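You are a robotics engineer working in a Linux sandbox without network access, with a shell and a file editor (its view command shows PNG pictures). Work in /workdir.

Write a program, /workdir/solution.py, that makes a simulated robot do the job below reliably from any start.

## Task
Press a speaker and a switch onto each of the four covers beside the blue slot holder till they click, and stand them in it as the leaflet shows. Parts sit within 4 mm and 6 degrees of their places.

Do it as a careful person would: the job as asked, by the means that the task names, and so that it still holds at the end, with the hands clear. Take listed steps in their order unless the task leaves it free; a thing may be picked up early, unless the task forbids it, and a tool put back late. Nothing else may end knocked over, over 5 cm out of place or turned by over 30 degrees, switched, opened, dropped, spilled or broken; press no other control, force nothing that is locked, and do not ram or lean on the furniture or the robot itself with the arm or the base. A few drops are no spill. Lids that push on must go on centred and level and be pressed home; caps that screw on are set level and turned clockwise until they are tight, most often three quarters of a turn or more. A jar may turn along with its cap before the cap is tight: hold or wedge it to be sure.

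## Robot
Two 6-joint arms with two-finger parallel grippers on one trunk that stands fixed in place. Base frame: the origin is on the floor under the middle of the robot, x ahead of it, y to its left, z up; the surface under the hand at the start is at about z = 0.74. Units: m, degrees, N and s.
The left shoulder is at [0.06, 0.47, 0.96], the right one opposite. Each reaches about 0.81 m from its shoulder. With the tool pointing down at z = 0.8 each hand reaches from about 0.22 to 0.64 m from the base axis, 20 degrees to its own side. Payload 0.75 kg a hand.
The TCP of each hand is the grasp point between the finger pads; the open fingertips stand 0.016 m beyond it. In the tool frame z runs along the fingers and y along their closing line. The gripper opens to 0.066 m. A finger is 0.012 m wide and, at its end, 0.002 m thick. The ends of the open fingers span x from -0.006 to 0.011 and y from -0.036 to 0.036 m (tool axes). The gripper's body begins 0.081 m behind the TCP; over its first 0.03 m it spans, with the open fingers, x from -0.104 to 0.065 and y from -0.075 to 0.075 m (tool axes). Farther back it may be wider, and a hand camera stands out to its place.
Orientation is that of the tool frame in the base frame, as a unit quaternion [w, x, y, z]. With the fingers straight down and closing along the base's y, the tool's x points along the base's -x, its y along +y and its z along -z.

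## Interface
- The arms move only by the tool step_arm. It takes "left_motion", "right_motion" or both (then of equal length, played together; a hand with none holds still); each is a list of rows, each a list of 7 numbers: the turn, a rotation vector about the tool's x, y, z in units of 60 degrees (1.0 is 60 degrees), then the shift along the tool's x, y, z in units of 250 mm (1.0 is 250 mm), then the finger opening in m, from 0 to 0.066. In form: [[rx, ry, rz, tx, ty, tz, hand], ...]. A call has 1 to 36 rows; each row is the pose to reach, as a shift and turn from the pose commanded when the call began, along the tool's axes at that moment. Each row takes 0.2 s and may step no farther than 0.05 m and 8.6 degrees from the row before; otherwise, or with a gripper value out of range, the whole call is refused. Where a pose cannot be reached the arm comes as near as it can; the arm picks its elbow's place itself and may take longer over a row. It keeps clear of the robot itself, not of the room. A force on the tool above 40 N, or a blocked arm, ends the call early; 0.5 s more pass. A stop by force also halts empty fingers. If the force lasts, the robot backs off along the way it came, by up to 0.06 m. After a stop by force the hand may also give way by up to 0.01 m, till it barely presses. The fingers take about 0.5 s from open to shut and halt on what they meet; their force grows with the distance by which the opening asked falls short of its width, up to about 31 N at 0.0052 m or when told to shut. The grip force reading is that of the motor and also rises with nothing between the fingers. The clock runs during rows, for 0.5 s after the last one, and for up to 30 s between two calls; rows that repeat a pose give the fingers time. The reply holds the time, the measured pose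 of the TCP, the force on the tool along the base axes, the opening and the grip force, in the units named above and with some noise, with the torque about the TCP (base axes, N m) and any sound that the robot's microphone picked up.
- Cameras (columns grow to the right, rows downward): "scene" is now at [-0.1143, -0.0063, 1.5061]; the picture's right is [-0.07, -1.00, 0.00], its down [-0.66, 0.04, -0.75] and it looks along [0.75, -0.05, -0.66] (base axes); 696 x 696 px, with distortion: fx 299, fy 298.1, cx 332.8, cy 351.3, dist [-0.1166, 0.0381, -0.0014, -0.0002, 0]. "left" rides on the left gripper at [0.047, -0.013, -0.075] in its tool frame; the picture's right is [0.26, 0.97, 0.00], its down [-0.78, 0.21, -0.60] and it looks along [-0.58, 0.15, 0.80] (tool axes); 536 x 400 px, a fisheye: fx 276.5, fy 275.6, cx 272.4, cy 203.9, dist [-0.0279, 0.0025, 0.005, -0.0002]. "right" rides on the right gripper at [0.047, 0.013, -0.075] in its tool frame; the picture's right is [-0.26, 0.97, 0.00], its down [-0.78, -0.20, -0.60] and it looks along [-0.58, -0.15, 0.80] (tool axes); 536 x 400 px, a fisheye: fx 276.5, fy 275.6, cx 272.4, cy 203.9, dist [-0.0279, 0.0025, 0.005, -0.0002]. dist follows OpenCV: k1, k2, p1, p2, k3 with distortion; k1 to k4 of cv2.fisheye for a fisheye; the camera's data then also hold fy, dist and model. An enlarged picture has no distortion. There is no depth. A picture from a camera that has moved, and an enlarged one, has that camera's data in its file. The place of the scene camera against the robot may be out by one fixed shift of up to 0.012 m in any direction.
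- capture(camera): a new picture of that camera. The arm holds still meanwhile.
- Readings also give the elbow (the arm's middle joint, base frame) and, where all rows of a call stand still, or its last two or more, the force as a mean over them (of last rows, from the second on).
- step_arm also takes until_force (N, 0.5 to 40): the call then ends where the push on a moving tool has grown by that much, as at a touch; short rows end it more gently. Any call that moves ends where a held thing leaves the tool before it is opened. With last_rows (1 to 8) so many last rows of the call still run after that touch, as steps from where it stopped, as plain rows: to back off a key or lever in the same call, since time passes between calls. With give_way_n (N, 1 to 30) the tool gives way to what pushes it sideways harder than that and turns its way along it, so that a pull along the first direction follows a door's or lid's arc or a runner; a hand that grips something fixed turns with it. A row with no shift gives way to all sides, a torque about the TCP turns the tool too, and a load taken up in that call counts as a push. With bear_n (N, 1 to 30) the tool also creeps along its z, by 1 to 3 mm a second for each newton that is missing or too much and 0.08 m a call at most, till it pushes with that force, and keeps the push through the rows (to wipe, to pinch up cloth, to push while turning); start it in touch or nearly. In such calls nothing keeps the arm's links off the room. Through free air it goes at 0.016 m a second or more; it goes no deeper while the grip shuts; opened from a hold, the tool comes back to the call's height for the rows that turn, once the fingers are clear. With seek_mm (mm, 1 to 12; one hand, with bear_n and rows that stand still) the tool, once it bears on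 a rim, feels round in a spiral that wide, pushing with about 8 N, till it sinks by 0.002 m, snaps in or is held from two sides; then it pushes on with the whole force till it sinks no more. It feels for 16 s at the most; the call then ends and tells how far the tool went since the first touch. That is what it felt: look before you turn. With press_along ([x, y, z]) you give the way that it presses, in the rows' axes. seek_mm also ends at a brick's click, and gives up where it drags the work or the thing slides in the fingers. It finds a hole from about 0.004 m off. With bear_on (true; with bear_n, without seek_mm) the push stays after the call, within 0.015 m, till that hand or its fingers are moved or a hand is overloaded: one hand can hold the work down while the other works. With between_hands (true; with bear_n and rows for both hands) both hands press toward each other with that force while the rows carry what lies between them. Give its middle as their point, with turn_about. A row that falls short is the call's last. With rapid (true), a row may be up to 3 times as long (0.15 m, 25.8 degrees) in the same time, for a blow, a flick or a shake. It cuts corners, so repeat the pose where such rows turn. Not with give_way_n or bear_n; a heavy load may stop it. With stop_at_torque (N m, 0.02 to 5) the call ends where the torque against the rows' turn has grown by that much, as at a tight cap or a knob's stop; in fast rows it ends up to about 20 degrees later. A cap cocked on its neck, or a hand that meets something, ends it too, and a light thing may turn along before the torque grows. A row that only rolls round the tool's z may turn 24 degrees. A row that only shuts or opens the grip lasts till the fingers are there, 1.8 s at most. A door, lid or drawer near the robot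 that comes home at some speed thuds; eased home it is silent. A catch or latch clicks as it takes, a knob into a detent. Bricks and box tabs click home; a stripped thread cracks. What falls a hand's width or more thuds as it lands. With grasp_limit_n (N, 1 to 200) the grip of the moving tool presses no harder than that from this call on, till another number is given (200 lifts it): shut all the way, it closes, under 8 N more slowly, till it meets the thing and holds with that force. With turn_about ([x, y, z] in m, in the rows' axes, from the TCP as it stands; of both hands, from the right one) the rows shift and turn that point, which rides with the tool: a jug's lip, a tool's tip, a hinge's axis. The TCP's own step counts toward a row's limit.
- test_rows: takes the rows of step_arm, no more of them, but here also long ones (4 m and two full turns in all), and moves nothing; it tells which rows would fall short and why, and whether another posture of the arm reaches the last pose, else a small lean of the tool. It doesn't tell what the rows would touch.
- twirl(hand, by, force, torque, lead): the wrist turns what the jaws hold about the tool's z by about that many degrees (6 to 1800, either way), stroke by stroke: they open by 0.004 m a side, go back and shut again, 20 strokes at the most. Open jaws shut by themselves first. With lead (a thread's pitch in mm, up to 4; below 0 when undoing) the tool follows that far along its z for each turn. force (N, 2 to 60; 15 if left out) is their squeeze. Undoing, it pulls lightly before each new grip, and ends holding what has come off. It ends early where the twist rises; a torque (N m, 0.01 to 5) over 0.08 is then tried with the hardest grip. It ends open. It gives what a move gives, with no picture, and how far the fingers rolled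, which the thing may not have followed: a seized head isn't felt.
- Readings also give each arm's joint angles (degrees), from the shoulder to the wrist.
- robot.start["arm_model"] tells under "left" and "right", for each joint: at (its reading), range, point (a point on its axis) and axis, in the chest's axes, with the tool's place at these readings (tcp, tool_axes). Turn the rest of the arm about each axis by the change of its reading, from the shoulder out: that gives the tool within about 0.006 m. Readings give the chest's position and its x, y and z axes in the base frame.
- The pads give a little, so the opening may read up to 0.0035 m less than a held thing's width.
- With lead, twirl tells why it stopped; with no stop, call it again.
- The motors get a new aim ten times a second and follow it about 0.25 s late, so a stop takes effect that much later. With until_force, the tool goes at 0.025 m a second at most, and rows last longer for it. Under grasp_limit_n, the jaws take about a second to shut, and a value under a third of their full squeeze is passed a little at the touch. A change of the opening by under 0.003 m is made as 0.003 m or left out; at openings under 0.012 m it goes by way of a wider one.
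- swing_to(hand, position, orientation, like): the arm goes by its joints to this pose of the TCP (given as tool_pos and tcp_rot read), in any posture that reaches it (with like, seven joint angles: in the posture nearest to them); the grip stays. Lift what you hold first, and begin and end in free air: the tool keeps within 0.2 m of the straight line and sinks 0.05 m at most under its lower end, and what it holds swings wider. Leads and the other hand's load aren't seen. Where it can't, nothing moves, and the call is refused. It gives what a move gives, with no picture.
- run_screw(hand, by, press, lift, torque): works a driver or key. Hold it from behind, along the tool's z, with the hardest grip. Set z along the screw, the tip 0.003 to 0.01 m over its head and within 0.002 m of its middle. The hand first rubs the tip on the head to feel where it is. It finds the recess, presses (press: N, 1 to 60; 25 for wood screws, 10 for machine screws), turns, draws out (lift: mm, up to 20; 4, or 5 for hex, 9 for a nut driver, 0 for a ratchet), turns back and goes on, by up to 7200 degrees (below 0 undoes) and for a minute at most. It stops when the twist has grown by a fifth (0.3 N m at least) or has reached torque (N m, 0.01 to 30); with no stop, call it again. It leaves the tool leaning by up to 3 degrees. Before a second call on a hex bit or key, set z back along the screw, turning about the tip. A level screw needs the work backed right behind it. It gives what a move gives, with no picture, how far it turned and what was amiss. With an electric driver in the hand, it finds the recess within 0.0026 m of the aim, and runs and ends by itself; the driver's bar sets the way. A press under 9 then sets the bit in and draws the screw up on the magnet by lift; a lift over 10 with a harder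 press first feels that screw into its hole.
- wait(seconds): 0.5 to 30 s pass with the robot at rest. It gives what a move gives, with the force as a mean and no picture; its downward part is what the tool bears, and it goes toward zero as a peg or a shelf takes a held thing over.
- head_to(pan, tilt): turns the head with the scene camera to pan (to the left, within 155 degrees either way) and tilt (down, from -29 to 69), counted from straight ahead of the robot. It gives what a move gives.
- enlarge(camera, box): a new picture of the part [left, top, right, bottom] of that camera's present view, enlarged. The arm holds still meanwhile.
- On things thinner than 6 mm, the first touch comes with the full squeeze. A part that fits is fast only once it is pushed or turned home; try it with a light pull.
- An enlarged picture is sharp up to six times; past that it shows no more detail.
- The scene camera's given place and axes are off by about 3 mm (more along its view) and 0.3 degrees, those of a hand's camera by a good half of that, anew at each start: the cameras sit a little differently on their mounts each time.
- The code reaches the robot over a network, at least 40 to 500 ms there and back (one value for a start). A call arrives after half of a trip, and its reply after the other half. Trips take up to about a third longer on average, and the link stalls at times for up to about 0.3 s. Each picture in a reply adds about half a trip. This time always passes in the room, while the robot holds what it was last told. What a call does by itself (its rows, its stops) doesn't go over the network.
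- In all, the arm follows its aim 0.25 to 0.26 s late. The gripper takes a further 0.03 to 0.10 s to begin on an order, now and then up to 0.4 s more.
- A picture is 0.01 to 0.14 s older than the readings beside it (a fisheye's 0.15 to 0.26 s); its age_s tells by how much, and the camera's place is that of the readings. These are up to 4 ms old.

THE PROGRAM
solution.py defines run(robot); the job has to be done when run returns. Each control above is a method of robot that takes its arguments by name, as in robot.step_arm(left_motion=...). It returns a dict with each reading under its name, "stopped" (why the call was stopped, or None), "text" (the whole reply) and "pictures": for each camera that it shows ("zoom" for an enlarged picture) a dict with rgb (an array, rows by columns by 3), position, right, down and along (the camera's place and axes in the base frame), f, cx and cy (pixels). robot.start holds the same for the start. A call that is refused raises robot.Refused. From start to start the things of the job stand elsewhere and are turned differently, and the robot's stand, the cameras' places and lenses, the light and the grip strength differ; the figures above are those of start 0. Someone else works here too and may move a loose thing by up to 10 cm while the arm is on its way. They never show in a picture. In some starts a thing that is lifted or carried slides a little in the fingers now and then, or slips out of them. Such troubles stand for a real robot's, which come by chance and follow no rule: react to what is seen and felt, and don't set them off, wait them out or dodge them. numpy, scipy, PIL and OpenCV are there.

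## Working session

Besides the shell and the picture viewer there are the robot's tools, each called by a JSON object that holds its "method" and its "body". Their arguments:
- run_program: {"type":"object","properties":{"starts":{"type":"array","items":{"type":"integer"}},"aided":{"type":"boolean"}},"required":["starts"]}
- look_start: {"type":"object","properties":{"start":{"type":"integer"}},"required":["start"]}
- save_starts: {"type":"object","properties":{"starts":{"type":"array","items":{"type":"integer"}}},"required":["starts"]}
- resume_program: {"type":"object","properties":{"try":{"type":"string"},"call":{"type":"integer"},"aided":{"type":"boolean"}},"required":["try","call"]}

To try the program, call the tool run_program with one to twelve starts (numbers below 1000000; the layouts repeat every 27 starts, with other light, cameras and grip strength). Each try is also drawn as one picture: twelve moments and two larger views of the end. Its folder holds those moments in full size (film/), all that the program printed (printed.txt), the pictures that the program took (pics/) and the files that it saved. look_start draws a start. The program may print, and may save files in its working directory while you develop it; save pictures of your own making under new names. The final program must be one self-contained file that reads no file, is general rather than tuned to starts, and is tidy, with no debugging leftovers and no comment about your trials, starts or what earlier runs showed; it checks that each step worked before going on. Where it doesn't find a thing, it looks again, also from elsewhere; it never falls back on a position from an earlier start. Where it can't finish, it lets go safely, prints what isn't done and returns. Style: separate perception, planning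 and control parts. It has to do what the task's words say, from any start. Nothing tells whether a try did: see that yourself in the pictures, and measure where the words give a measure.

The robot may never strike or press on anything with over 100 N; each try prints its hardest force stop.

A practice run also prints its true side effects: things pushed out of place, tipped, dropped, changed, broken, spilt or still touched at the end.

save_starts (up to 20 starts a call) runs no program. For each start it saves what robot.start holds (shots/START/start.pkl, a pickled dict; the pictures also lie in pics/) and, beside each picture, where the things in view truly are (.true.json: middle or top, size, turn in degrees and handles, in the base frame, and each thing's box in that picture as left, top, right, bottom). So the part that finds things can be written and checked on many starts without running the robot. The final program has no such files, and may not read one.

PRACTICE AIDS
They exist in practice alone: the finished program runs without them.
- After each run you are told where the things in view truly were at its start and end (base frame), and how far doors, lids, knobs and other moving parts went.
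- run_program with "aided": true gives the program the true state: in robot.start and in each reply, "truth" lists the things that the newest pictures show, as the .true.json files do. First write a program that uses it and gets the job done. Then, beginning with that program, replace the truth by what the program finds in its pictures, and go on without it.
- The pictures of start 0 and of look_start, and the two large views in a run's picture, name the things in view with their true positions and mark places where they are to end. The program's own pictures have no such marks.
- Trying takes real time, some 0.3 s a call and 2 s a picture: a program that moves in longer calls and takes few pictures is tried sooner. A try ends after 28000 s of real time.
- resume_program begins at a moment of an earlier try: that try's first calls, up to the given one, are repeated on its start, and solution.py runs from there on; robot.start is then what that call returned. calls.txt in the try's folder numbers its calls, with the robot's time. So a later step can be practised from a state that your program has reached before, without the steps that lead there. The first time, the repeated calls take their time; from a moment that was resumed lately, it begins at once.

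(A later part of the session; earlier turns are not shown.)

```bash
cd /workdir && ls && wc -l src/*.py dev/harness.py && cat mk.sh && cat dev/harness.py && cat dev/x19.py
```

```text
__pycache__
dev
mk.sh
pics
runs
shots
solution.py
src
src_old1
start0
   184 src/a_geometry.py
   315 src/b_vision.py
   191 src/c_models.py
   226 src/d_finding.py
   151 src/d_scene.py
   269 src/e_arm.py
    69 src/f_calibration.py
   370 src/g_planning.py
   344 src/h_task.py
    96 dev/harness.py
  2215 total
cat /workdir/src/*.py /workdir/dev/harness.py /workdir/dev/$1.py > /workdir/solution.py; python3 -m py_compile /workdir/solution.py
import pickle,os,json,time,traceback,sys
np.set_printoptions(precision=2,suppress=True,linewidth=250)
def startno(): return int(os.getcwd().split('start')[-1])
LOG=[]; _out=open('log.txt','a'); CALLS=[0]; NOW=[0]; VIEWS={}; VERB=True
def say(*a):
    print('[%d %.0fs]'%(CALLS[0],NOW[0]),*[('%.2f'%x if isinstance(x,float) else x) for x in a],file=_out,flush=True)
class Spy:
    def __init__(s,robot): s._r=robot; s.start=robot.start; s.Refused=robot.Refused
    def __getattr__(s,n):
        f=getattr(s._r,n)
        def g(**k):
            try: r=f(**k)
            except s.Refused as e: CALLS[0]+=1; say('REFUSED',n,e); raise
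            CALLS[0]+=1; NOW[0]=r.get('time',NOW[0]); s.last=r
            if r.get('stopped'): say('STOP',r['stopped'][:160])
            if 'heard' in r['text']: say('SOUND',r.get('heard'))
            if n=='enlarge':
                d=dict(r['pictures']['zoom']); cv2.imwrite('v%d.png'%CALLS[0],d.pop('rgb')[:,:,::-1]); VIEWS[CALLS[0]]=dict(data=d)
            return r
        return g
_follow=Arm.follow
def _f(s,path):
    _follow(s,path)
    if len(path): d=s.tool; g=s.place(path[-1]); say('  go',s.side,g[:3,3].round(),'err',(apply(d,TIP)-apply(g,TIP)).round(1),rotvec(d@inv(g)).round(1),'q',s.q.round())
Arm.follow=_f
_nudge=Arm.nudge
def _n(s,goal,point=TIP):
    w=goal-apply(s.tool,point); _nudge(s,goal,point); say('    nudge',s.side,w.round(1),'left',(goal-apply(s.tool,point)).round(1),'F',s.force)
Arm.nudge=_n
_look=Arm.look
def _l(s,p,span):
    v=_look(s,p,span); v.call=CALLS[0]; VIEWS[CALLS[0]].update(T=v.T.copy(),tool=s.tool,o=s.opening,h=s.side,p=np.array(p),q=s.q.copy(),fits=[]); return v
Arm.look=_l
_hlook=Head.look
def _hl(s,p,span):
    v=_hlook(s,p,span); v.call=CALLS[0]; VIEWS[CALLS[0]].update(T=v.T.copy(),h='scene',p=np.array(p),fits=[]); return v
Head.look=_hl
_locate=locate
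def locate(view,model,guesses,*a,**k):
    f=_locate(view,model,guesses,*a,**k); g=guesses[len(guesses)//2]
    say('   fit',view.call,model.__name__,float(f.share),f.hits,'off',unstep(inv(g)@f.T).round(1)); VIEWS[view.call]['fits'].append((model.__name__,f.T,g)); return f
_find=SwitchFinder.find
def _fi(s,views,p,r):
    f=_find(s,views,p,r); say('   find',views[0].call,views[1].call,float(f.share),f.hits,apply(f.T,SWITCH_MIDDLE)-p,'z',f.T[:3,2],'y',f.T[:3,1],'knob',float(knob_shows(views,f.T)))
    for v in views: VIEWS[v.call]['fits'].append(('switch',f.T,f.T))
    return f
SwitchFinder.find=_fi
def brief(x):
    if isinstance(x,np.ndarray): return '<%s %d>'%(x[:3,3].round(1),yaw_of(x)) if x.shape==(4,4) else str(x.round(1))
    if isinstance(x,Arm): return x.side
    if isinstance(x,Thing): return x.kind+brief(x.T)
    if isinstance(x,Grasp): return 'G(w%g o%g t%d c%.1f)'%(x.width,x.opening,tilt(x.T),x.cost)
    if isinstance(x,(list,tuple)): return '('+' '.join(map(brief,x))+')'
    if isinstance(x,float): return '%.2f'%x
    return str(x) if isinstance(x,(str,int,bool,type(None))) else type(x).__name__
def traced(f,name,args=True):
    def g(*a,**k):
        if args: say(name,*map(brief,a[1:]))
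        t=time.process_time(); r=f(*a,**k)
        if r is not None or not args: say(name,'->',brief(r),'cpu %.1f'%(time.process_time()-t))
        return r
    return g
for _n_ in 'take lay take_cover drag_cover stand_cover lower_into examine come_to set_down hand_over fit_part recover'.split():
    if hasattr(Job,_n_): setattr(Job,_n_,traced(getattr(Job,_n_),_n_.upper()))
for _n_ in 'plan_next_cover plan_picking'.split(): globals()[_n_]=traced(globals()[_n_],_n_,False)
_grip=Arm.grip
def _g(s,*a): _grip(s,*a); say('  grip',s.side,a,'->',float(s.opening))
Arm.grip=_g
_press=Arm.press_home
def _p(s,*a):
    T=s.load; r=_press(s,*a); say('  press',s.side,r,unstep(inv(T)@s.load).round(1)); return r
Arm.press_home=_p
_survey=Job.survey
def _su(s):
    _survey(s); c=s.scene; say('SURVEY',s.standing,s.fitted,brief(c.covers),brief(c.boards),'speakers',*[p.at.round() for p in c.speakers],'switches',*[p.at.round() for p in c.switches])
Job.survey=_su
_advance=Job.advance
def _a(s): keep(s,'k%d'%CALLS[0]); return _advance(s)
Job.advance=_a
def keep(job,name):
    st={k:v for k,v in job.__dict__.items() if k not in('arms','left','right','calibration','head','finder','dbg')}
    pickle.dump((CALLS[0],st,[{k:v for k,v in a.__dict__.items() if k not in('robot','lens','chain')} for a in job.arms],{k:v for k,v in job.head.__dict__.items() if k!='robot'},START[0]),open(name+'.pkl','wb')); say('kept',name); dump()
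def restore(robot,f):
    n,st,arms,head,start=pickle.load(open('/workdir/runs/'+f+'.pkl','rb')); robot.start=START[0]=start; job=Job.__new__(Job); job.__dict__.update(st); CALLS[0]=n
    job.left,job.right=job.arms=[Arm(robot,s) for s in SIDES]; job.head=Head.__new__(Head); job.head.__dict__.update(head,robot=robot); job.finder=SwitchFinder()
    for a,d in zip(job.arms,arms): a.__dict__.update(d)
    return job
START=[None]
def dump(): pickle.dump(VIEWS,open('log.pkl','wb'))
_run=globals().get('run')
def run(robot):
    robot=Spy(robot); START[0]=robot.start
    try: experiment(robot)
    except Exception: say(traceback.format_exc()); print(traceback.format_exc()[-300:])
    finally: dump(); say('END cpu',time.process_time())
def truth(name): return [t for t in json.load(open('/workdir/shots/%d/pics/000_scene.true.json'%(startno()%27)))['things'] if name in t['name']]
def experiment(robot):
    job=Job(robot); job.prepare(); c=job.calibration; say('misfit',np.linalg.norm(c.misfits(),axis=1))
    job.advance(); job.advance(); keep(job,'end')
```

```bash
cd /workdir && cat src/h_task.py
```

```text
# ======================================================================================
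# The job: each step looks, moves, and checks that it worked.
# ======================================================================================

PARTS = ("speaker", "switch")


class Job:
    def __init__(self, robot):
        self.left, self.right = self.arms = [Arm(robot, side) for side in SIDES]
        self.head, self.finder = Head(robot), SwitchFinder()
        self.holder = self.scene = None
        self.standing, self.fitted = 0, []
        self.failed_grasps, self.failed_places = [], []

    # ---- getting about

    def go(self, arm, goal, pace=50):
        """By a free route to a posture or a pose of the tool."""
        q = goal if goal.ndim == 1 else arm.posture(goal)
        if q is None:
            raise Trouble(f"the {arm.side} arm cannot reach {goal[:3, 3].round()}")
        arm.travel(Workspace(self.scene, self.left.held, self.right.held).route(arm, q), pace)

    def park(self, *arms):
        for arm in arms:
            if np.abs(arm.q - REST).max() > 3:
                self.go(arm, REST)
                arm.swing(REST)

    def other(self, arm):
        return self.left if arm is self.right else self.right

    def survey(self):
        self.park(*self.arms)
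        wide = self.head.look(apply(self.holder, (240, -60, 0)), 700)
        close = self.head.look(apply(self.holder, (0, -180, 0)), 420)
        self.scene = Scene(wide, close, self.holder, self.standing)

    # ---- preparing

    def prepare(self):
        for arm in self.arms:
            for q in ((10, 5, 90, 0, 25, 0), (25, -5, 85, 0, 25, 0), (0, 10, 90, 0, 45, 0)):
                arm.swing(np.array(q, float))
                arm.grip(44)
                if calibrate_mount(arm):
                    break
            arm.swing(REST)
        for point, span in (((530, 130, TABLE), 420), ((530, 130, TABLE), 650), ((530, 0, TABLE), 900)):
            view = self.head.look(point, span)
            fit = find_holder(view)
            if fit:
                self.holder = levelled(fit.T, view.eye)
                break
        else:
            raise Trouble("the slot holder is not to be seen")
        self.survey()
        self.calibrate()

    def calibrate(self):
        """Lets each hand's camera look at the holder and at covers from several sides."""
        marks = [self.holder] + [cover.T for cover in self.scene.covers]
        if len(marks) < 2:
            raise Trouble("no cover is to be seen")
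        calibration = Calibration(self.arms, marks)
        for arm in self.arms:
            covers = 3 * sorted(range(1, len(marks)), key=lambda k: np.linalg.norm(marks[k][:3, 3] - arm.shoulder))
            second, third = (0, covers[1]) if arm is self.left else covers[1:3]
            arm.asked_opening = OPEN
            for mark, roll, lean in ((covers[0], 0, 15), (covers[0], 70, 15), (second, 60, 20), (second, 0, 0),
                                     (second, -70, 20), (third, 0, 40)):
                point = calibration.marks[mark][:3, 3]
                q = plan_far_look(arm, point, roll, lean)
                if q is not None:
                    self.go(arm, q)
                    calibration.sight(arm, arm.look(point, 290), mark)
            self.park(arm)
            if calibration.count(arm) < 3:
                raise Trouble(f"the {arm.side} hand's camera does not find the covers")
        self.head.shift, self.holder = calibration.scene_shift, calibration.marks[0]
        self.calibration = calibration

    # ---- taking and leaving things

    def take(self, arm, thing, grasp, limit):
        """Grips a thing that the hand has come to, and lifts it."""
        arm.grip(0, limit)
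        if abs(arm.opening - grasp.width) > 2.5:
            self.failed_grasps.append(thing.T @ grasp.T)
            arm.let_go(grasp.opening)
            arm.move(arm.tool @ shift(z=-30))
            raise Trouble(f"the {arm.side} hand missed a {thing.kind}")
        arm.held, arm.grasp = thing, grasp.T
        arm.move(shift(z=HOVER) @ arm.tool, pace=25)

    def lay(self, arm, T, opening):
        """Lays the thing held down at a pose on the table."""
        thing = arm.held
        self.go(arm, shift(z=HOVER) @ T @ arm.grasp, 35)
        arm.approach(T @ arm.grasp, 5, 0.8, inv(arm.grasp)[:3, 3], -UP)
        thing.T = T
        arm.let_go(opening)
        arm.move(shift(z=HOVER) @ arm.tool)

    def see_load(self, arm):
        """Looks how the thing lies in the fingers, where it may have slid."""
        kind, T = arm.held.kind, arm.load
        if arm.opening < 3:
            raise Trouble(f"the {arm.side} hand lost a {kind}")
        axis, centre = arm.grasp[:3, 1], apply(arm.grasp, TIP - (0, 0, 3))
        if kind == "cover":
            fit = fit_raised_cover(arm.look(apply(T, (0, 10, 0)), 260), spun(T, range(-12, 13, 4), axis, centre),
                                   (3, 1, 2, 1.5, 3, 1.5), 14)
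        elif kind == "speaker":
            fit = fit_speaker(arm.look(T[:3, 3], 48), T, (1.5, 1.5, 0.4, 2, 2, 8), 5)
        else:
            fit = fit_switch(arm.look(apply(T, SWITCH_MIDDLE), 48), spun(T, range(-24, 25, 8), axis, centre),
                             (1.5, 1.5, 1.5, 4, 4, 4), 6)
        if fit:
            arm.grasp = inv(fit.T) @ arm.tool
        return fit is not None

    # ---- covers

    def see_cover(self, arm, cover):
        for span, reach in ((240, 14), (330, 45)):
            fit = fit_cover(arm.look(cover.at, span), cover.T, slack(3, 1.5, 1.2, 0.3), reach)
            if fit:
                cover.T = flat(*fit.T[:2, 3], yaw_of(fit.T), fit.T[2, 3])
                return
        raise Trouble("a cover is not where it was")

    def take_cover(self, arm, cover, grasp):
        self.park(self.other(arm))
        arm.asked_opening = grasp.opening
        self.go(arm, shift(z=HOVER + 20) @ cover.T @ grasp.T)
        self.see_cover(arm, cover)
        arm.approach(cover.T @ grasp.T, 4, 0.8, way=-UP)
        self.take(arm, cover, grasp, 200)
        self.see_load(arm)

    def carry_cover(self, cover, target, arm, grasp):
        self.take_cover(arm, cover, grasp)
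        self.lay(arm, target, grasp.opening)
        self.see_cover(arm, cover)

    def drag_cover(self, cover, arm, touch, by):
        """Draws a cover nearer with the fingertips on its bare plate."""
        arm.asked_opening = DRAG_OPENING
        self.go(arm, shift(z=HOVER) @ cover.T @ touch)
        self.see_cover(arm, cover)
        arm.approach(shift(z=-2) @ cover.T @ touch, 7, 0.7, way=-UP)
        arm.drag(shift(*by) @ cover.T @ touch, 8)
        cover.T = shift(*by) @ cover.T
        arm.move(shift(z=HOVER) @ arm.tool)

    def bring_cover(self):
        """Gives the cover to work on once it lies in reach of both hands, and None while there is more to do."""
        covers = self.scene.claim(self.fitted) if self.fitted else self.scene.covers
        if not covers:
            raise Trouble("the next cover is not to be seen")
        missing = [kind for kind in PARTS if kind not in self.fitted]
        what, thing, *how = plan_next_cover(self.scene, self.arms, covers, self.next_stand, missing)
        if what == "drag":
            self.drag_cover(thing, *how)
        elif what == "clear":
            self.pick_part([thing], None, how)
        elif how[1]:
            self.carry_cover(thing, *how)
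        return thing if what == "bring" else None

    @property
    def next_stand(self):
        return self.holder @ STANDS[self.standing]

    def stand_cover(self, cover):
        arm, stand = self.left, self.next_stand
        plan = plan_standing(Workspace(self.scene, cover), arm, cover.T, stand)
        if plan is None:
            raise Trouble("the cover has left the reach of the left hand")
        self.take_cover(arm, cover, plan[1])
        self.go(arm, entry(stand, arm.grasp)[0], 30)
        for _ in range(3):
            self.see_load(arm)
            if self.lower_into(arm, stand):
                break
            arm.move(*entry(stand, arm.grasp)[1::-1], pace=15)
        else:
            raise Trouble("the cover does not go into its slot")
        arm.let_go(plan[1].opening)
        cover.T = stand
        self.standing, self.fitted = self.standing + 1, []
        arm.move(arm.tool @ shift(z=-60), pace=20)
        self.check_standing(arm, cover)

    def lower_into(self, arm, stand):
        foot = apply(inv(arm.grasp), (0, -COVER_HALF[1], 0))
        floor = apply(stand, (0, -COVER_HALF[1], 0))
        for T in entry(stand, arm.grasp):
            arm.move(T, pace=12)
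            if (apply(arm.tool, foot) - apply(T, foot)) @ stand[:3, 1] > 5:
                return False
        arm.creep(floor - 1.5 * stand[:3, 1], -stand[:3, 1], 0.7, foot)
        return (apply(arm.tool, foot) - floor) @ stand[:3, 1] < 4

    def check_standing(self, arm, cover):
        view = arm.look(apply(cover.T, (0, -20, 0)), 300)
        fit = fit_raised_cover(view, spun(cover.T, (-3, 0, 3), (1, 0, 0), (0, -75, 0)), (4, 2, 3, 3, 2, 1), 12)
        holder = fit_holder(view, self.holder, slack(3, 1, 2, 1), 6)
        self.dbg = fit, holder

    # ---- speakers and switches

    def examine(self, glint):
        """Looks from two sides how a switch lies; tells whether it is one."""
        arm = min(self.arms, key=lambda arm: np.linalg.norm(glint.at - arm.shoulder) - 120 * arm.sign)
        self.park(self.other(arm))
        arm.asked_opening = 50
        for rolls in ((20, -50), (-20, 55)):
            views = []
            for roll in rolls:
                self.go(arm, plan_close_look(Workspace(self.scene), arm, glint.at, roll))
                views.append(arm.look(glint.at, 64))
            fit = self.finder.find(views, glint.at, 9)
            if fit.share > 0.5 and fit.hits > 120:
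                glint.kind, glint.T = "switch", fit.T
                return True
        return False

    def see_part(self, arm, part, room, reach):
        if part.kind == "speaker":
            fit = fit_speaker(arm.look(part.at, 28 + 2 * reach + 12), part.T, slack(room, 6, room / 2, 0.5), reach)
        else:
            view = arm.look(apply(part.T, SWITCH_MIDDLE), 40 + 2 * reach)
            fit = fit_switch(view, [part.T], (room, room, room, 3, 3, 3), reach)
        if fit:
            part.T = fit.T
        return fit is not None

    def come_to(self, arm, part, grasp):
        """Brings the open fingers round a small part, looking at it on the way."""
        arm.asked_opening = grasp.opening
        self.go(arm, part.T @ grasp.T @ shift(z=-35))
        if not self.see_part(arm, part, 2.5, 12 if part.kind == "speaker" else 6):
            raise Trouble(f"a {part.kind} is not where it was")
        arm.move(part.T @ grasp.T @ shift(z=-11), pace=20)
        if not self.see_part(arm, part, 1.0, 3):
            raise Trouble(f"a {part.kind} is not where it was")
        arm.approach(part.T @ grasp.T, 5, 0.5)

    def choose_part(self, parts, seat):
        """The easiest of the parts, with the plan for picking it."""
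        def bother(part):
            troubles = sum(np.linalg.norm(part.at - place) < 20 for place in self.failed_places)
            return 30 * troubles + np.linalg.norm(part.at - (350, 60, TABLE)) / 10

        options = []
        for part in sorted(parts, key=bother):
            if part.kind == "glint" and not self.examine(part):
                self.failed_places.append(part.at)
                continue
            plan = plan_picking(self.scene, self.arms, part, seat, self.failed_grasps)
            options += [(*plan, part)] if plan else []
            if plan and plan[0] < 7:
                break
        if not options:
            raise Trouble("no part can be picked")
        return cheapest(options)[1:]

    def pick_part(self, parts, seat, keep_free=()):
        """Gives the arm that holds one of the parts ready for the seat; None if one was only laid better."""
        arm, grasp, then, part = self.choose_part(parts, seat)
        self.park(self.other(arm))
        self.failed_places.append(part.at)
        self.come_to(arm, part, grasp)
        self.take(arm, part, grasp, 15)
        if then == "fit":
            return arm
        self.see_load(arm)
        plan = then == "hand over" and plan_handover(Workspace(self.scene, part), arm, self.other(arm), arm.grasp, seat)
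        if plan:
            return self.hand_over(arm, *plan[1:])
        self.set_down(arm, keep_free)
        return None

    def set_down(self, arm, keep_free=()):
        plan = plan_setting_down(self.scene, arm, arm.held, arm.grasp, keep_free)
        if plan is None:
            raise Trouble(f"there is no room to lay the {arm.held.kind} down")
        self.lay(arm, shift(z=0.8) @ plan[1], arm.opening + 9)

    def hand_over(self, giver, T, grasp):
        taker, part = self.other(giver), giver.held
        self.go(giver, T @ giver.grasp, 35)
        if not self.see_load(giver):
            raise Trouble("the switch is not to be seen in the fingers")
        part.T = giver.load
        self.come_to(taker, part, grasp)
        taker.grip(0, 200)
        if abs(taker.opening - grasp.width) > 2.5:
            taker.let_go(grasp.opening)
            taker.move(taker.tool @ shift(z=-HOVER))
            raise Trouble("the second hand missed the switch")
        taker.held, taker.grasp = part, grasp.T
        giver.let_go(38)
        giver.move(giver.tool @ shift(z=-HOVER), pace=20)
        self.park(giver)
        return taker

    def fit_part(self, cover, kind):
        arm = self.pick_part(self.scene.parts(kind), cover.T @ SEATS[kind])
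        if arm is None:
            return False
        part = arm.held
        for _ in range(4):
            self.go(arm, plan_hover(arm, cover.T @ SEATS[kind] @ arm.grasp, cover.at), 35)
            self.see_load(arm)
            self.see_cover(arm, cover)
            T = cover.T @ SEATS[kind] @ arm.grasp
            arm.move(shift(z=25) @ T, pace=25)
            arm.approach(shift(z=4.5) @ T, 5, 0.4, inv(arm.grasp)[:3, 3], -UP)
            if arm.press_home(20, 3):
                break
            arm.move(shift(z=25) @ arm.tool, pace=15)
            arm.swing(arm.q)
        else:
            raise Trouble(f"the {kind} does not snap in")
        self.fitted.append(kind)
        self.scene.parts(kind).remove(part)
        arm.let_go(arm.opening + 12)
        arm.move(shift(z=HOVER) @ arm.tool, pace=25)
        arm.swing(arm.q)
        return True

    # ---- the whole

    def advance(self):
        self.survey()
        cover = self.bring_cover()
        if cover and all(self.fit_part(cover, kind) for kind in PARTS if kind not in self.fitted):
            self.stand_cover(cover)
```

```bash
cd /workdir && cat src/a_geometry.py src/e_arm.py src/f_calibration.py
```

```text
"""Fits a speaker and a switch to each of four covers and stands the covers in the slot holder."""
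import functools
import itertools

import cv2
import numpy as np
from numpy.lib.stride_tricks import sliding_window_view
from scipy.ndimage import gaussian_filter1d, map_coordinates
from scipy.optimize import least_squares
from scipy.sparse import csr_matrix

# ======================================================================================
# Geometry. Lengths are in mm and angles in degrees; a pose is a 4 x 4 matrix.
# ======================================================================================

TABLE = 740.0
SIDES = ("left", "right")


def rot(vector):
    return cv2.Rodrigues(np.radians(np.asarray(vector, float)))[0]


def rotvec(R):
    R = R[:3, :3]
    w = np.array([R[2, 1] - R[1, 2], R[0, 2] - R[2, 0], R[1, 0] - R[0, 1]]) / 2
    s, c = np.linalg.norm(w), (np.trace(R) - 1) / 2
    if c < -0.99:
        return np.degrees(cv2.Rodrigues(np.ascontiguousarray(R))[0].ravel())
    return np.degrees(w * (np.arctan2(s, c) / s if s > 1e-12 else 1.0))


def pose(R=None, p=(0, 0, 0)):
    T = np.eye(4)
    if R is not None:
        T[:3, :3] = R[:3, :3]
    T[:3, 3] = p
    return T


def shift(x=0.0, y=0.0, z=0.0):
    return pose(None, (x, y, z))


def turn(x=0.0, y=0.0, z=0.0):
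    return pose(rot((x, y, z)))


def step(x):
    return pose(rot(x[3:6]), x[:3])


def unstep(T):
    return np.r_[T[:3, 3], rotvec(T)]


def inv(T):
    return pose(T[:3, :3].T, -T[:3, :3].T @ T[:3, 3])


def apply(T, points):
    return np.asarray(points, float) @ T[:3, :3].T + T[:3, 3]


def blend(A, B, t):
    return pose(A[:3, :3] @ rot(t * rotvec(inv(A) @ B)), (1 - t) * A[:3, 3] + t * B[:3, 3])


def gap(A, B):
    """Distance and angle between two poses."""
    return np.linalg.norm(A[:3, 3] - B[:3, 3]), np.linalg.norm(rotvec(inv(A) @ B))


def unit(v):
    return v / (np.linalg.norm(v, axis=-1, keepdims=True) + 1e-12)


def square_up(M):
    u, _, vt = np.linalg.svd(np.asarray(M, float))
    return u @ vt


def flat(x, y, yaw, z=TABLE):
    return shift(x, y, z) @ turn(z=yaw)


def yaw_of(T):
    return np.degrees(np.arctan2(T[1, 0], T[0, 0]))


def wrap(angle):
    return (angle + 180.0) % 360.0 - 180.0


def from_quaternion(q):
    q = unit(np.asarray(q, float))
    return rot(unit(q[1:]) * 2 * np.degrees(np.arctan2(np.linalg.norm(q[1:]), q[0])))


def to_quaternion(T):
    v = np.radians(rotvec(T))
    half = np.linalg.norm(v) / 2
    return [float(np.cos(half))] + [float(a) for a in unit(v) * np.sin(half)]


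def angle_between(a, b):
    return np.degrees(np.arccos(np.clip(unit(np.asarray(a, float)) @ unit(np.asarray(b, float)), -1, 1)))


def turning(a, b):
    """The least turn that takes the direction a to the direction b."""
    return pose(rot(unit(np.cross(a, b)) * angle_between(a, b)))


UP = np.array([0.0, 0.0, 1.0])
DOWN = turn(y=180)


def aim(p, yaw=0.0, lean=0.0):
    """Tool pose at p, fingers down, turned by yaw and leaning so that the fingers point ahead."""
    return shift(*p) @ turn(z=yaw) @ turn(y=-lean) @ DOWN


class Chain:
    """Kinematics of one six-joint arm."""
    USED = [0, 1, 3, 4, 5, 6]

    def __init__(self, model, chest):
        chest = 1000 * np.asarray(chest, float)
        self.at = np.array(model["at"], float)[self.USED]
        self.limits = np.array(model["range"], float)[self.USED]
        self.points = 1000 * np.array(model["point"], float)[self.USED] + chest
        self.axes = unit(np.array(model["axis"], float)[self.USED])
        self.tool = pose(square_up(np.array(model["tool_axes"]).T), 1000 * np.array(model["tcp"]) + chest)
        tool, axes, points = self.joints(np.zeros(6))
        self.shoulder, self.wrist, self.handedness = points[1], apply(inv(tool), points[4]), np.sign(axes[0, 2])
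        self.upper_arm, self.forearm = (complex(*link[::-2]) for link in (points[2] - points[1], points[4] - points[2]))

    def joints(self, q):
        """The tool's pose, and each joint's axis and a point on it."""
        T, axes, points = np.eye(4), [], []
        for axis, point, angle in zip(self.axes, self.points, q - self.at):
            axes.append(T[:3, :3] @ axis)
            points.append(apply(T, point))
            R = rot(axis * angle)
            T = T @ pose(R, point - R @ point)
        return T @ self.tool, np.array(axes), np.array(points)

    def forward(self, q):
        return self.joints(q)[0]

    def jacobian(self, q):
        T, axes, points = self.joints(q)
        return T, np.vstack([np.radians(np.cross(axes, T[:3, 3] - points)).T, axes.T])

    def inverse(self, target, q):
        """Joint angles for a pose, nearest to q; None where it is out of reach."""
        q = np.array(q, float)
        for _ in range(40):
            T, J = self.jacobian(q)
            error = np.r_[target[:3, 3] - T[:3, 3], rotvec(target[:3, :3] @ T[:3, :3].T)]
            if np.abs(error).max() < 1e-3:
                return q
            change = np.linalg.solve(J.T @ J + 1e-4 * np.eye(6), J.T @ error)
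            q += change * min(1.0, 20 / np.abs(change).max())
        return None

    def posture(self, target):
        """Joint angles for a pose with the elbow up and the wrist bent forward; None where it is out of reach."""
        x, y, z = apply(target, self.wrist) - self.shoulder
        a, b, out = self.upper_arm, self.forearm, complex(z, np.hypot(x, y))
        cosine = (abs(out) ** 2 - abs(a) ** 2 - abs(b) ** 2) / (2 * abs(a * b))
        if abs(cosine) > 1:
            return None
        swivel, elbow = np.arctan2(y, x), np.arccos(cosine) + np.angle(a / b)
        shoulder = np.angle(out / (a + b * np.exp(1j * elbow)))
        M = rot((0, -np.degrees(shoulder + elbow), 0)) @ rot((0, 0, -np.degrees(swivel))) @ target[:3, :3]
        rolls = self.handedness * np.array([swivel, np.arctan2(M[1, 2], M[0, 2]), np.arctan2(M[2, 1], -M[2, 0])])
        return np.degrees([rolls[0], shoulder, elbow, rolls[1], np.arccos(np.clip(M[2, 2], -1, 1)), rolls[2]])

    def room(self, q):
        """Degrees left to the nearest joint limit."""
        return np.minimum(q - self.limits[:, 0], self.limits[:, 1] - q).min()

# ======================================================================================
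# Control: one arm with its gripper and camera. Poses are true ones, not those of the readings.
# ======================================================================================

class Trouble(Exception):
    """A step did not work."""


class Stopped(Trouble):
    """A move was ended early by the robot."""


OPEN = 66.0
STIFFNESS = np.array([43.0, 284.0, 284.0, 10.4, 37.0, 10.4])     # of the joints, N m per radian


class Arm:
    def __init__(self, robot, side):
        self.robot, self.side = robot, side
        self.sign = 1 if side == "left" else -1
        self.chain = Chain(robot.start["arm_model"][side], robot.start["chest position"])
        self.shoulder = self.chain.shoulder
        self.offsets, self.base = np.zeros(6), np.eye(4)
        self.held, self.grasp, self.snapped = None, None, False
        self.read(robot.start)
        self.lens = View(robot.start["pictures"][side])
        self.mount = inv(self.tool) @ self.lens.T
        self.command, self.asked_opening = self.q.copy(), self.opening
        self.heading = np.zeros(6)

    # ---- readings

    def read(self, reply):
        """Takes in a reply; the tool's pose in it sharpens the rounded joint angles."""
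        def value(name):
            return np.array(reply[f"{self.side}_{name}"], float)

        q, T = value("joint angles")[Chain.USED], pose(from_quaternion(value("tcp_rot")), 1000 * value("tool_pos"))
        reached, J = self.chain.jacobian(q)
        error = np.r_[T[:3, 3] - reached[:3, 3], rotvec(T[:3, :3] @ reached[:3, :3].T)]
        self.q = q + np.linalg.solve(J.T @ J + 4 * np.eye(6), J.T @ error)
        self.opening = 1000 * float(value("opening"))
        self.force = value("mean force" if f"{self.side}_mean force" in reply else "ft_force")
        self.snapped |= "snap" in str(reply.get("heard"))

    def place(self, q):
        return self.base @ self.chain.forward(q + self.offsets)

    @property
    def tool(self):
        return self.place(self.q)

    @property
    def load(self):
        """The pose of the thing held."""
        return self.tool @ inv(self.grasp)

    def bearing(self, point):
        return np.degrees(np.arctan2(point[1] - self.shoulder[1], point[0] - self.shoulder[0]))

    def look(self, point, span):
        """An enlarged picture, about `span` mm wide at that point."""
        self.lens.T = self.tool @ self.mount
        size = np.array(self.lens.rgb.shape[1::-1])
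        half = min(self.lens.f[0] * span / 2 / np.linalg.norm(point - self.lens.eye), size[1] / 2)
        middle = np.clip(self.lens.pixels(np.asarray(point, float)), half, size - half)
        box = [int(a) for a in np.r_[middle - half, middle + half]]
        view = View(self.robot.enlarge(camera=self.side, box=box)["pictures"]["zoom"])
        view.T = self.tool @ self.mount
        view.screens = [solid.grown(0.5).placed(self.tool) for solid in finger_solids(self.opening)]
        return view

    # ---- kinematics

    def solve(self, T, near):
        q = self.chain.inverse(inv(self.base) @ T, near + self.offsets)
        return None if q is None else q - self.offsets

    def posture(self, T):
        """The joint angles for a pose, well away from a straight elbow or wrist; None if there are none."""
        q = self.chain.posture(inv(self.base) @ T)
        if q is None or q[2] < 30 or q[4] < 15 or abs(q[3]) > 150 or self.chain.room(q - self.offsets) < 4:
            return None
        return q - self.offsets

    def line(self, T, q, pace):
        """Joint angles along the straight line from the posture q to the pose T."""
        start, path = self.place(q), []
        distance, angle = gap(start, T)
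        for t in easing(max(distance / pace, angle * 3 / pace)):
            q = self.solve(blend(start, T, t), q)
            if q is None or self.chain.room(q) < 1:
                raise Trouble(f"the {self.side} arm cannot reach {T[:3, 3].round()}")
            path.append(q)
        return path

    def sweep(self, goal, q, pace):
        """Joint angles evenly from the posture q to the posture `goal`."""
        distance = gap(self.place(q), self.place(goal))[0]
        return [q + t * (goal - q) for t in easing(max(distance / pace, np.abs(goal - q).max() * 3 / pace))]

    @staticmethod
    def play_of(q):
        """How far the command must lie from a joint to move it backward and forward."""
        return (np.array([-0.12, -1.85 - 0.023 * q[1], -0.7, -0.1, -0.1, -0.05]),
                np.array([0.14, -0.25, 0.0, 0.1, 0.1, 0.05]))

    # ---- moves

    def send(self, commands, **options):
        """Plays joint commands as rows."""
        fine = [self.command]
        for command in commands:
            distance, angle = gap(self.chain.forward(fine[-1]), self.chain.forward(command))
            fine += list(np.linspace(fine[-1], command, 2 + int(max(distance / 110, angle / 20)))[1:])
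        for first in range(1, len(fine), 36):
            origin = inv(self.chain.forward(self.command))
            poses = [origin @ self.chain.forward(c) for c in fine[first:first + 36]]
            rows = [[float(a) for a in np.r_[rotvec(T) / 60, T[:3, 3] / 250, self.asked_opening / 1000]] for T in poses]
            rapid = (np.array([gap(a, b) for a, b in zip([np.eye(4)] + poses, poses)]) > (48, 8.3)).any()
            reply = self.robot.step_arm(**{f"{self.side}_motion": rows}, rapid=bool(rapid), **options)
            self.read(reply)
            self.command = fine[first:first + 36][-1]
            if reply["stopped"]:
                self.command = self.q.copy()
                raise Stopped(f"{self.side} arm: {reply['stopped']}")

    def lead(self, path):
        """Commands that make the joints follow a path in spite of their friction."""
        commands, command, before = [], self.command, self.q
        for k, q in enumerate(path):
            low, high = self.play_of(q)
            way = np.sign(q - before) * (np.abs(q - before) > 0.01)
            ahead = np.where(way > 0, high, low)
            taken_up = np.where(way != 0, before + ahead, command)
            if k == 0 and np.abs(taken_up - command).max() > 0.8:
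                commands.append(taken_up)
            command, before = np.where(way != 0, q + ahead, command), q
            self.heading = np.where(way != 0, way, self.heading)
            commands.append(command)
        return commands

    def follow(self, path):
        self.send(self.lead(path))

    def move(self, *poses, pace=35):
        """Along straight lines through the poses, `pace` mm a row at most."""
        path = [self.q]
        for T in poses:
            path += self.line(T, path[-1], pace)
        self.follow(path[1:])

    def travel(self, postures, pace=50):
        """By the joints through the postures."""
        path = [self.q]
        for q in postures:
            if np.abs(q - path[-1]).max() > 0.2:
                path += self.sweep(q, path[-1], pace)
        self.follow(path[1:])

    def swing(self, q):
        """To a posture by the robot's own joint move, which also makes the commanded pose known."""
        command = q + np.mean(self.play_of(q), 0)
        aimed = self.chain.forward(command)
        self.read(self.robot.swing_to(hand=self.side, position=[float(a) for a in aimed[:3, 3] / 1000],
                                      orientation=to_quaternion(aimed),
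                                      like=[float(a) for a in np.insert(q, 2, 0)]))
        self.command, self.heading = command, np.zeros(6)

    def inner_command(self):
        """The joint command that the robot holds: its wrist settles a little off the turn asked."""
        aimed, command = self.chain.forward(self.command)[:3, 3], np.r_[self.command[:3], self.q[3:]]
        for _ in range(2):
            T, J = self.chain.jacobian(command)
            command[:3] += np.linalg.solve(J[:3, :3], aimed - T[:3, 3])
        return command

    def nudge(self, goal, point=TIP):
        """A short shift, with no turn asked, that brings a point of the tool to the goal."""
        inner = self.inner_command()
        low, high = self.play_of(self.q)
        lag = inner - self.q
        low = np.where((self.heading < 0) & (lag < low + 0.3) | (lag < low), lag, low)
        high = np.where((self.heading > 0) & (lag > high - 0.3) | (lag > high), lag, high)
        low[3:] = high[3:] = 0
        rates = np.linalg.inv(self.chain.jacobian(inner)[1])[:, :3]

        def outcome(by):
            return np.clip(self.q, inner + rates @ by - high, inner + rates @ by - low)

        wanted = goal - apply(self.tool, point)
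        by = least_squares(lambda by: np.r_[apply(self.place(outcome(by)), point) - goal, 0.03 * (by - wanted)],
                           wanted, x_scale=5.0).x
        start, before = self.chain.forward(self.command), self.q
        count = 1 + int(np.linalg.norm(by) / 3)
        self.send([self.chain.inverse(shift(*by * (k + 1) / count) @ start, self.command) for k in range(count)])
        self.heading = np.where(np.abs(self.q - before) > 0.03, np.sign(self.q - before), self.heading)

    def creep(self, goal, way, tolerance, point=TIP, stride=2.2, touch=4.0):
        """Brings a point of the tool to the goal along `way`, in short steps; False where it meets something."""
        free = self.force @ way
        for _ in range(int(max(0, (goal - apply(self.tool, point)) @ way) / stride) + 3):
            error = goal - apply(self.tool, point)
            if np.linalg.norm(error) < tolerance:
                break
            self.nudge(goal - way * max(0, error @ way - stride), point)
            if free - self.force @ way > touch:
                return False
        return True

    def approach(self, T, start, tolerance=0.3, point=TIP, way=None):
        """Comes to a pose along the fingers, creeping over the last `start` mm."""
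        way = T[:3, 2] if way is None else way
        self.move(shift(*(-start * way)) @ T, pace=20)
        return self.creep(apply(T, point), way, tolerance, point)

    def drag(self, T, force):
        """Along a straight line to the pose, bearing down with that force by way of the joints' softness."""
        commands = self.lead([self.q] + self.line(T, self.q, 10))
        self.send([c + np.degrees(np.degrees(-force * self.chain.jacobian(c)[1][2]) / 1000 / STIFFNESS)
                   for c in commands])

    def press_home(self, force, width):
        """Presses down while feeling round for the seat, `width` mm at most; tells whether something snapped."""
        self.snapped = False
        along = [float(a) for a in -self.chain.forward(self.command)[2, :3]]
        try:
            self.send([self.command] * 3, bear_n=force, seek_mm=width, press_along=along)
        except Stopped:
            pass
        self.command, self.heading = self.q.copy(), np.zeros(6)
        return self.snapped

    def grip(self, opening, limit=200):
        self.asked_opening = opening
        self.send([self.command], grasp_limit_n=limit)

    def let_go(self, opening):
        self.held = None
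        self.grip(opening)


def easing(rows):
    """Fractions of a way that takes about so many rows at full pace, with a gentle start and end."""
    count = int(np.ceil(rows))
    if rows < 0.15:
        return np.ones(1)
    speeds = np.r_[0.4, np.ones(count), 0.45, 0.12]
    return np.cumsum(speeds) / speeds.sum()


class Head:
    """The camera on the robot's head, set once to look at the table."""

    def __init__(self, robot):
        self.robot, self.shift = robot, np.eye(4)
        robot.head_to(pan=0, tilt=52)
        self.whole = View(robot.capture(camera="scene")["pictures"]["scene"])

    def look(self, point, span):
        """An enlarged picture, about `span` mm wide at that point."""
        middle = self.whole.pixels(np.asarray(point, float))
        half = self.whole.f[0] * span / 2 / np.linalg.norm(point - self.whole.eye)
        box = [int(a) for a in np.r_[middle - half, middle + half]]
        view = View(self.robot.enlarge(camera="scene", box=box)["pictures"]["zoom"])
        view.T = self.shift @ view.T
        return view


# ======================================================================================
# Perception, part 5: where the hands and their cameras truly are.
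# ======================================================================================

def calibrate_mount(arm):
    """Finds the camera's place on the hand from a picture of the fingertips."""
    view = arm.look(apply(arm.tool, TIP - (0, 0, 8)), 80)
    view.screens = []
    fit = Fit([view], fingers(arm.opening), arm.tool, (3, 3, 3, 0.1, 0.1, 0.1), reaches(view, arm.tool[:3, 3], 5))
    if fit.share < 0.6:
        return False
    arm.mount = inv(fit.T) @ view.T
    return True


class Calibration:
    """Estimates the arms' joint offsets, and the places of marks on the table, from sightings of the marks."""
    SPREAD = np.array([0.6, 0.6, 0.6, 0.12, 0.12, 0.12])
    LIKELY = np.array([1, 1, 1, 3, 3, 2, 3, 3, 3, 0.5, 0.5, 0.5])

    def __init__(self, arms, marks):
        self.arms, self.first, self.marks = arms, list(marks), list(marks)
        self.sightings = []
        self.values = np.zeros(12 * len(arms) + 3 * len(marks) + 2)

    def count(self, arm):
        return sum(sighting[0] is arm for sighting in self.sightings)

    def sight(self, arm, view, mark):
        """Takes in a picture of a mark: the holder (0) or a cover. An arm's first one may be far off."""
        T = self.marks[mark]
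        if self.count(arm) or not mark:
            fit = (fit_cover if mark else fit_holder)(view, T, slack(10, 3, 10, 3), 30)
        else:
            fits = [fit for fit in find_covers(view, T[:3, 3], 150, 2, tilt=4) if np.all(np.less(gap(fit.T, T), (50, 15)))]
            fit = min(fits, key=lambda fit: gap(fit.T, T)[0], default=None)
        if fit:
            weights = np.linalg.inv(np.linalg.cholesky(fit.covariance + np.diag(self.SPREAD ** 2)))
            self.sightings.append((arm, arm.q.copy(), mark, inv(fit.T) @ view.T @ inv(arm.mount), weights))
            self.solve()

    def adopt(self, values):
        for arm, own in zip(self.arms, values[:12 * len(self.arms)].reshape(-1, 12)):
            centre = shift(400, 0, TABLE)
            arm.offsets, arm.base = own[:6], centre @ step(own[6:]) @ inv(centre)
        self.scene_shift = shift(*values[-2:])
        self.marks = [self.scene_shift @ T @ flat(*own, 0)
                      for T, own in zip(self.first, values[12 * len(self.arms):-2].reshape(-1, 3))]

    def misfits(self):
        return np.array([weights @ unstep(seen @ inv(arm.place(q)) @ self.marks[mark])
                         for arm, q, mark, seen, weights in self.sightings]).reshape(-1, 6)

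    def solve(self):
        likely = np.r_[np.tile(self.LIKELY, len(self.arms)), np.tile([2.5, 2.5, 0.4], len(self.marks)), 10, 10]

        def errors(values):
            self.adopt(values)
            return np.r_[(self.misfits() * trust).ravel(), values / likely]

        trust = 1.0
        for _ in range(4):
            e = errors(self.values)
            J = np.stack([(errors(self.values + 1e-3 * d) - e) * 1e3 for d in np.eye(len(likely))], 1)
            self.values = self.values - np.linalg.lstsq(J, e, rcond=None)[0]
            self.adopt(self.values)
            trust = 1 / np.sqrt(1 + (self.misfits() ** 2).sum(1, keepdims=True) / 25)
```

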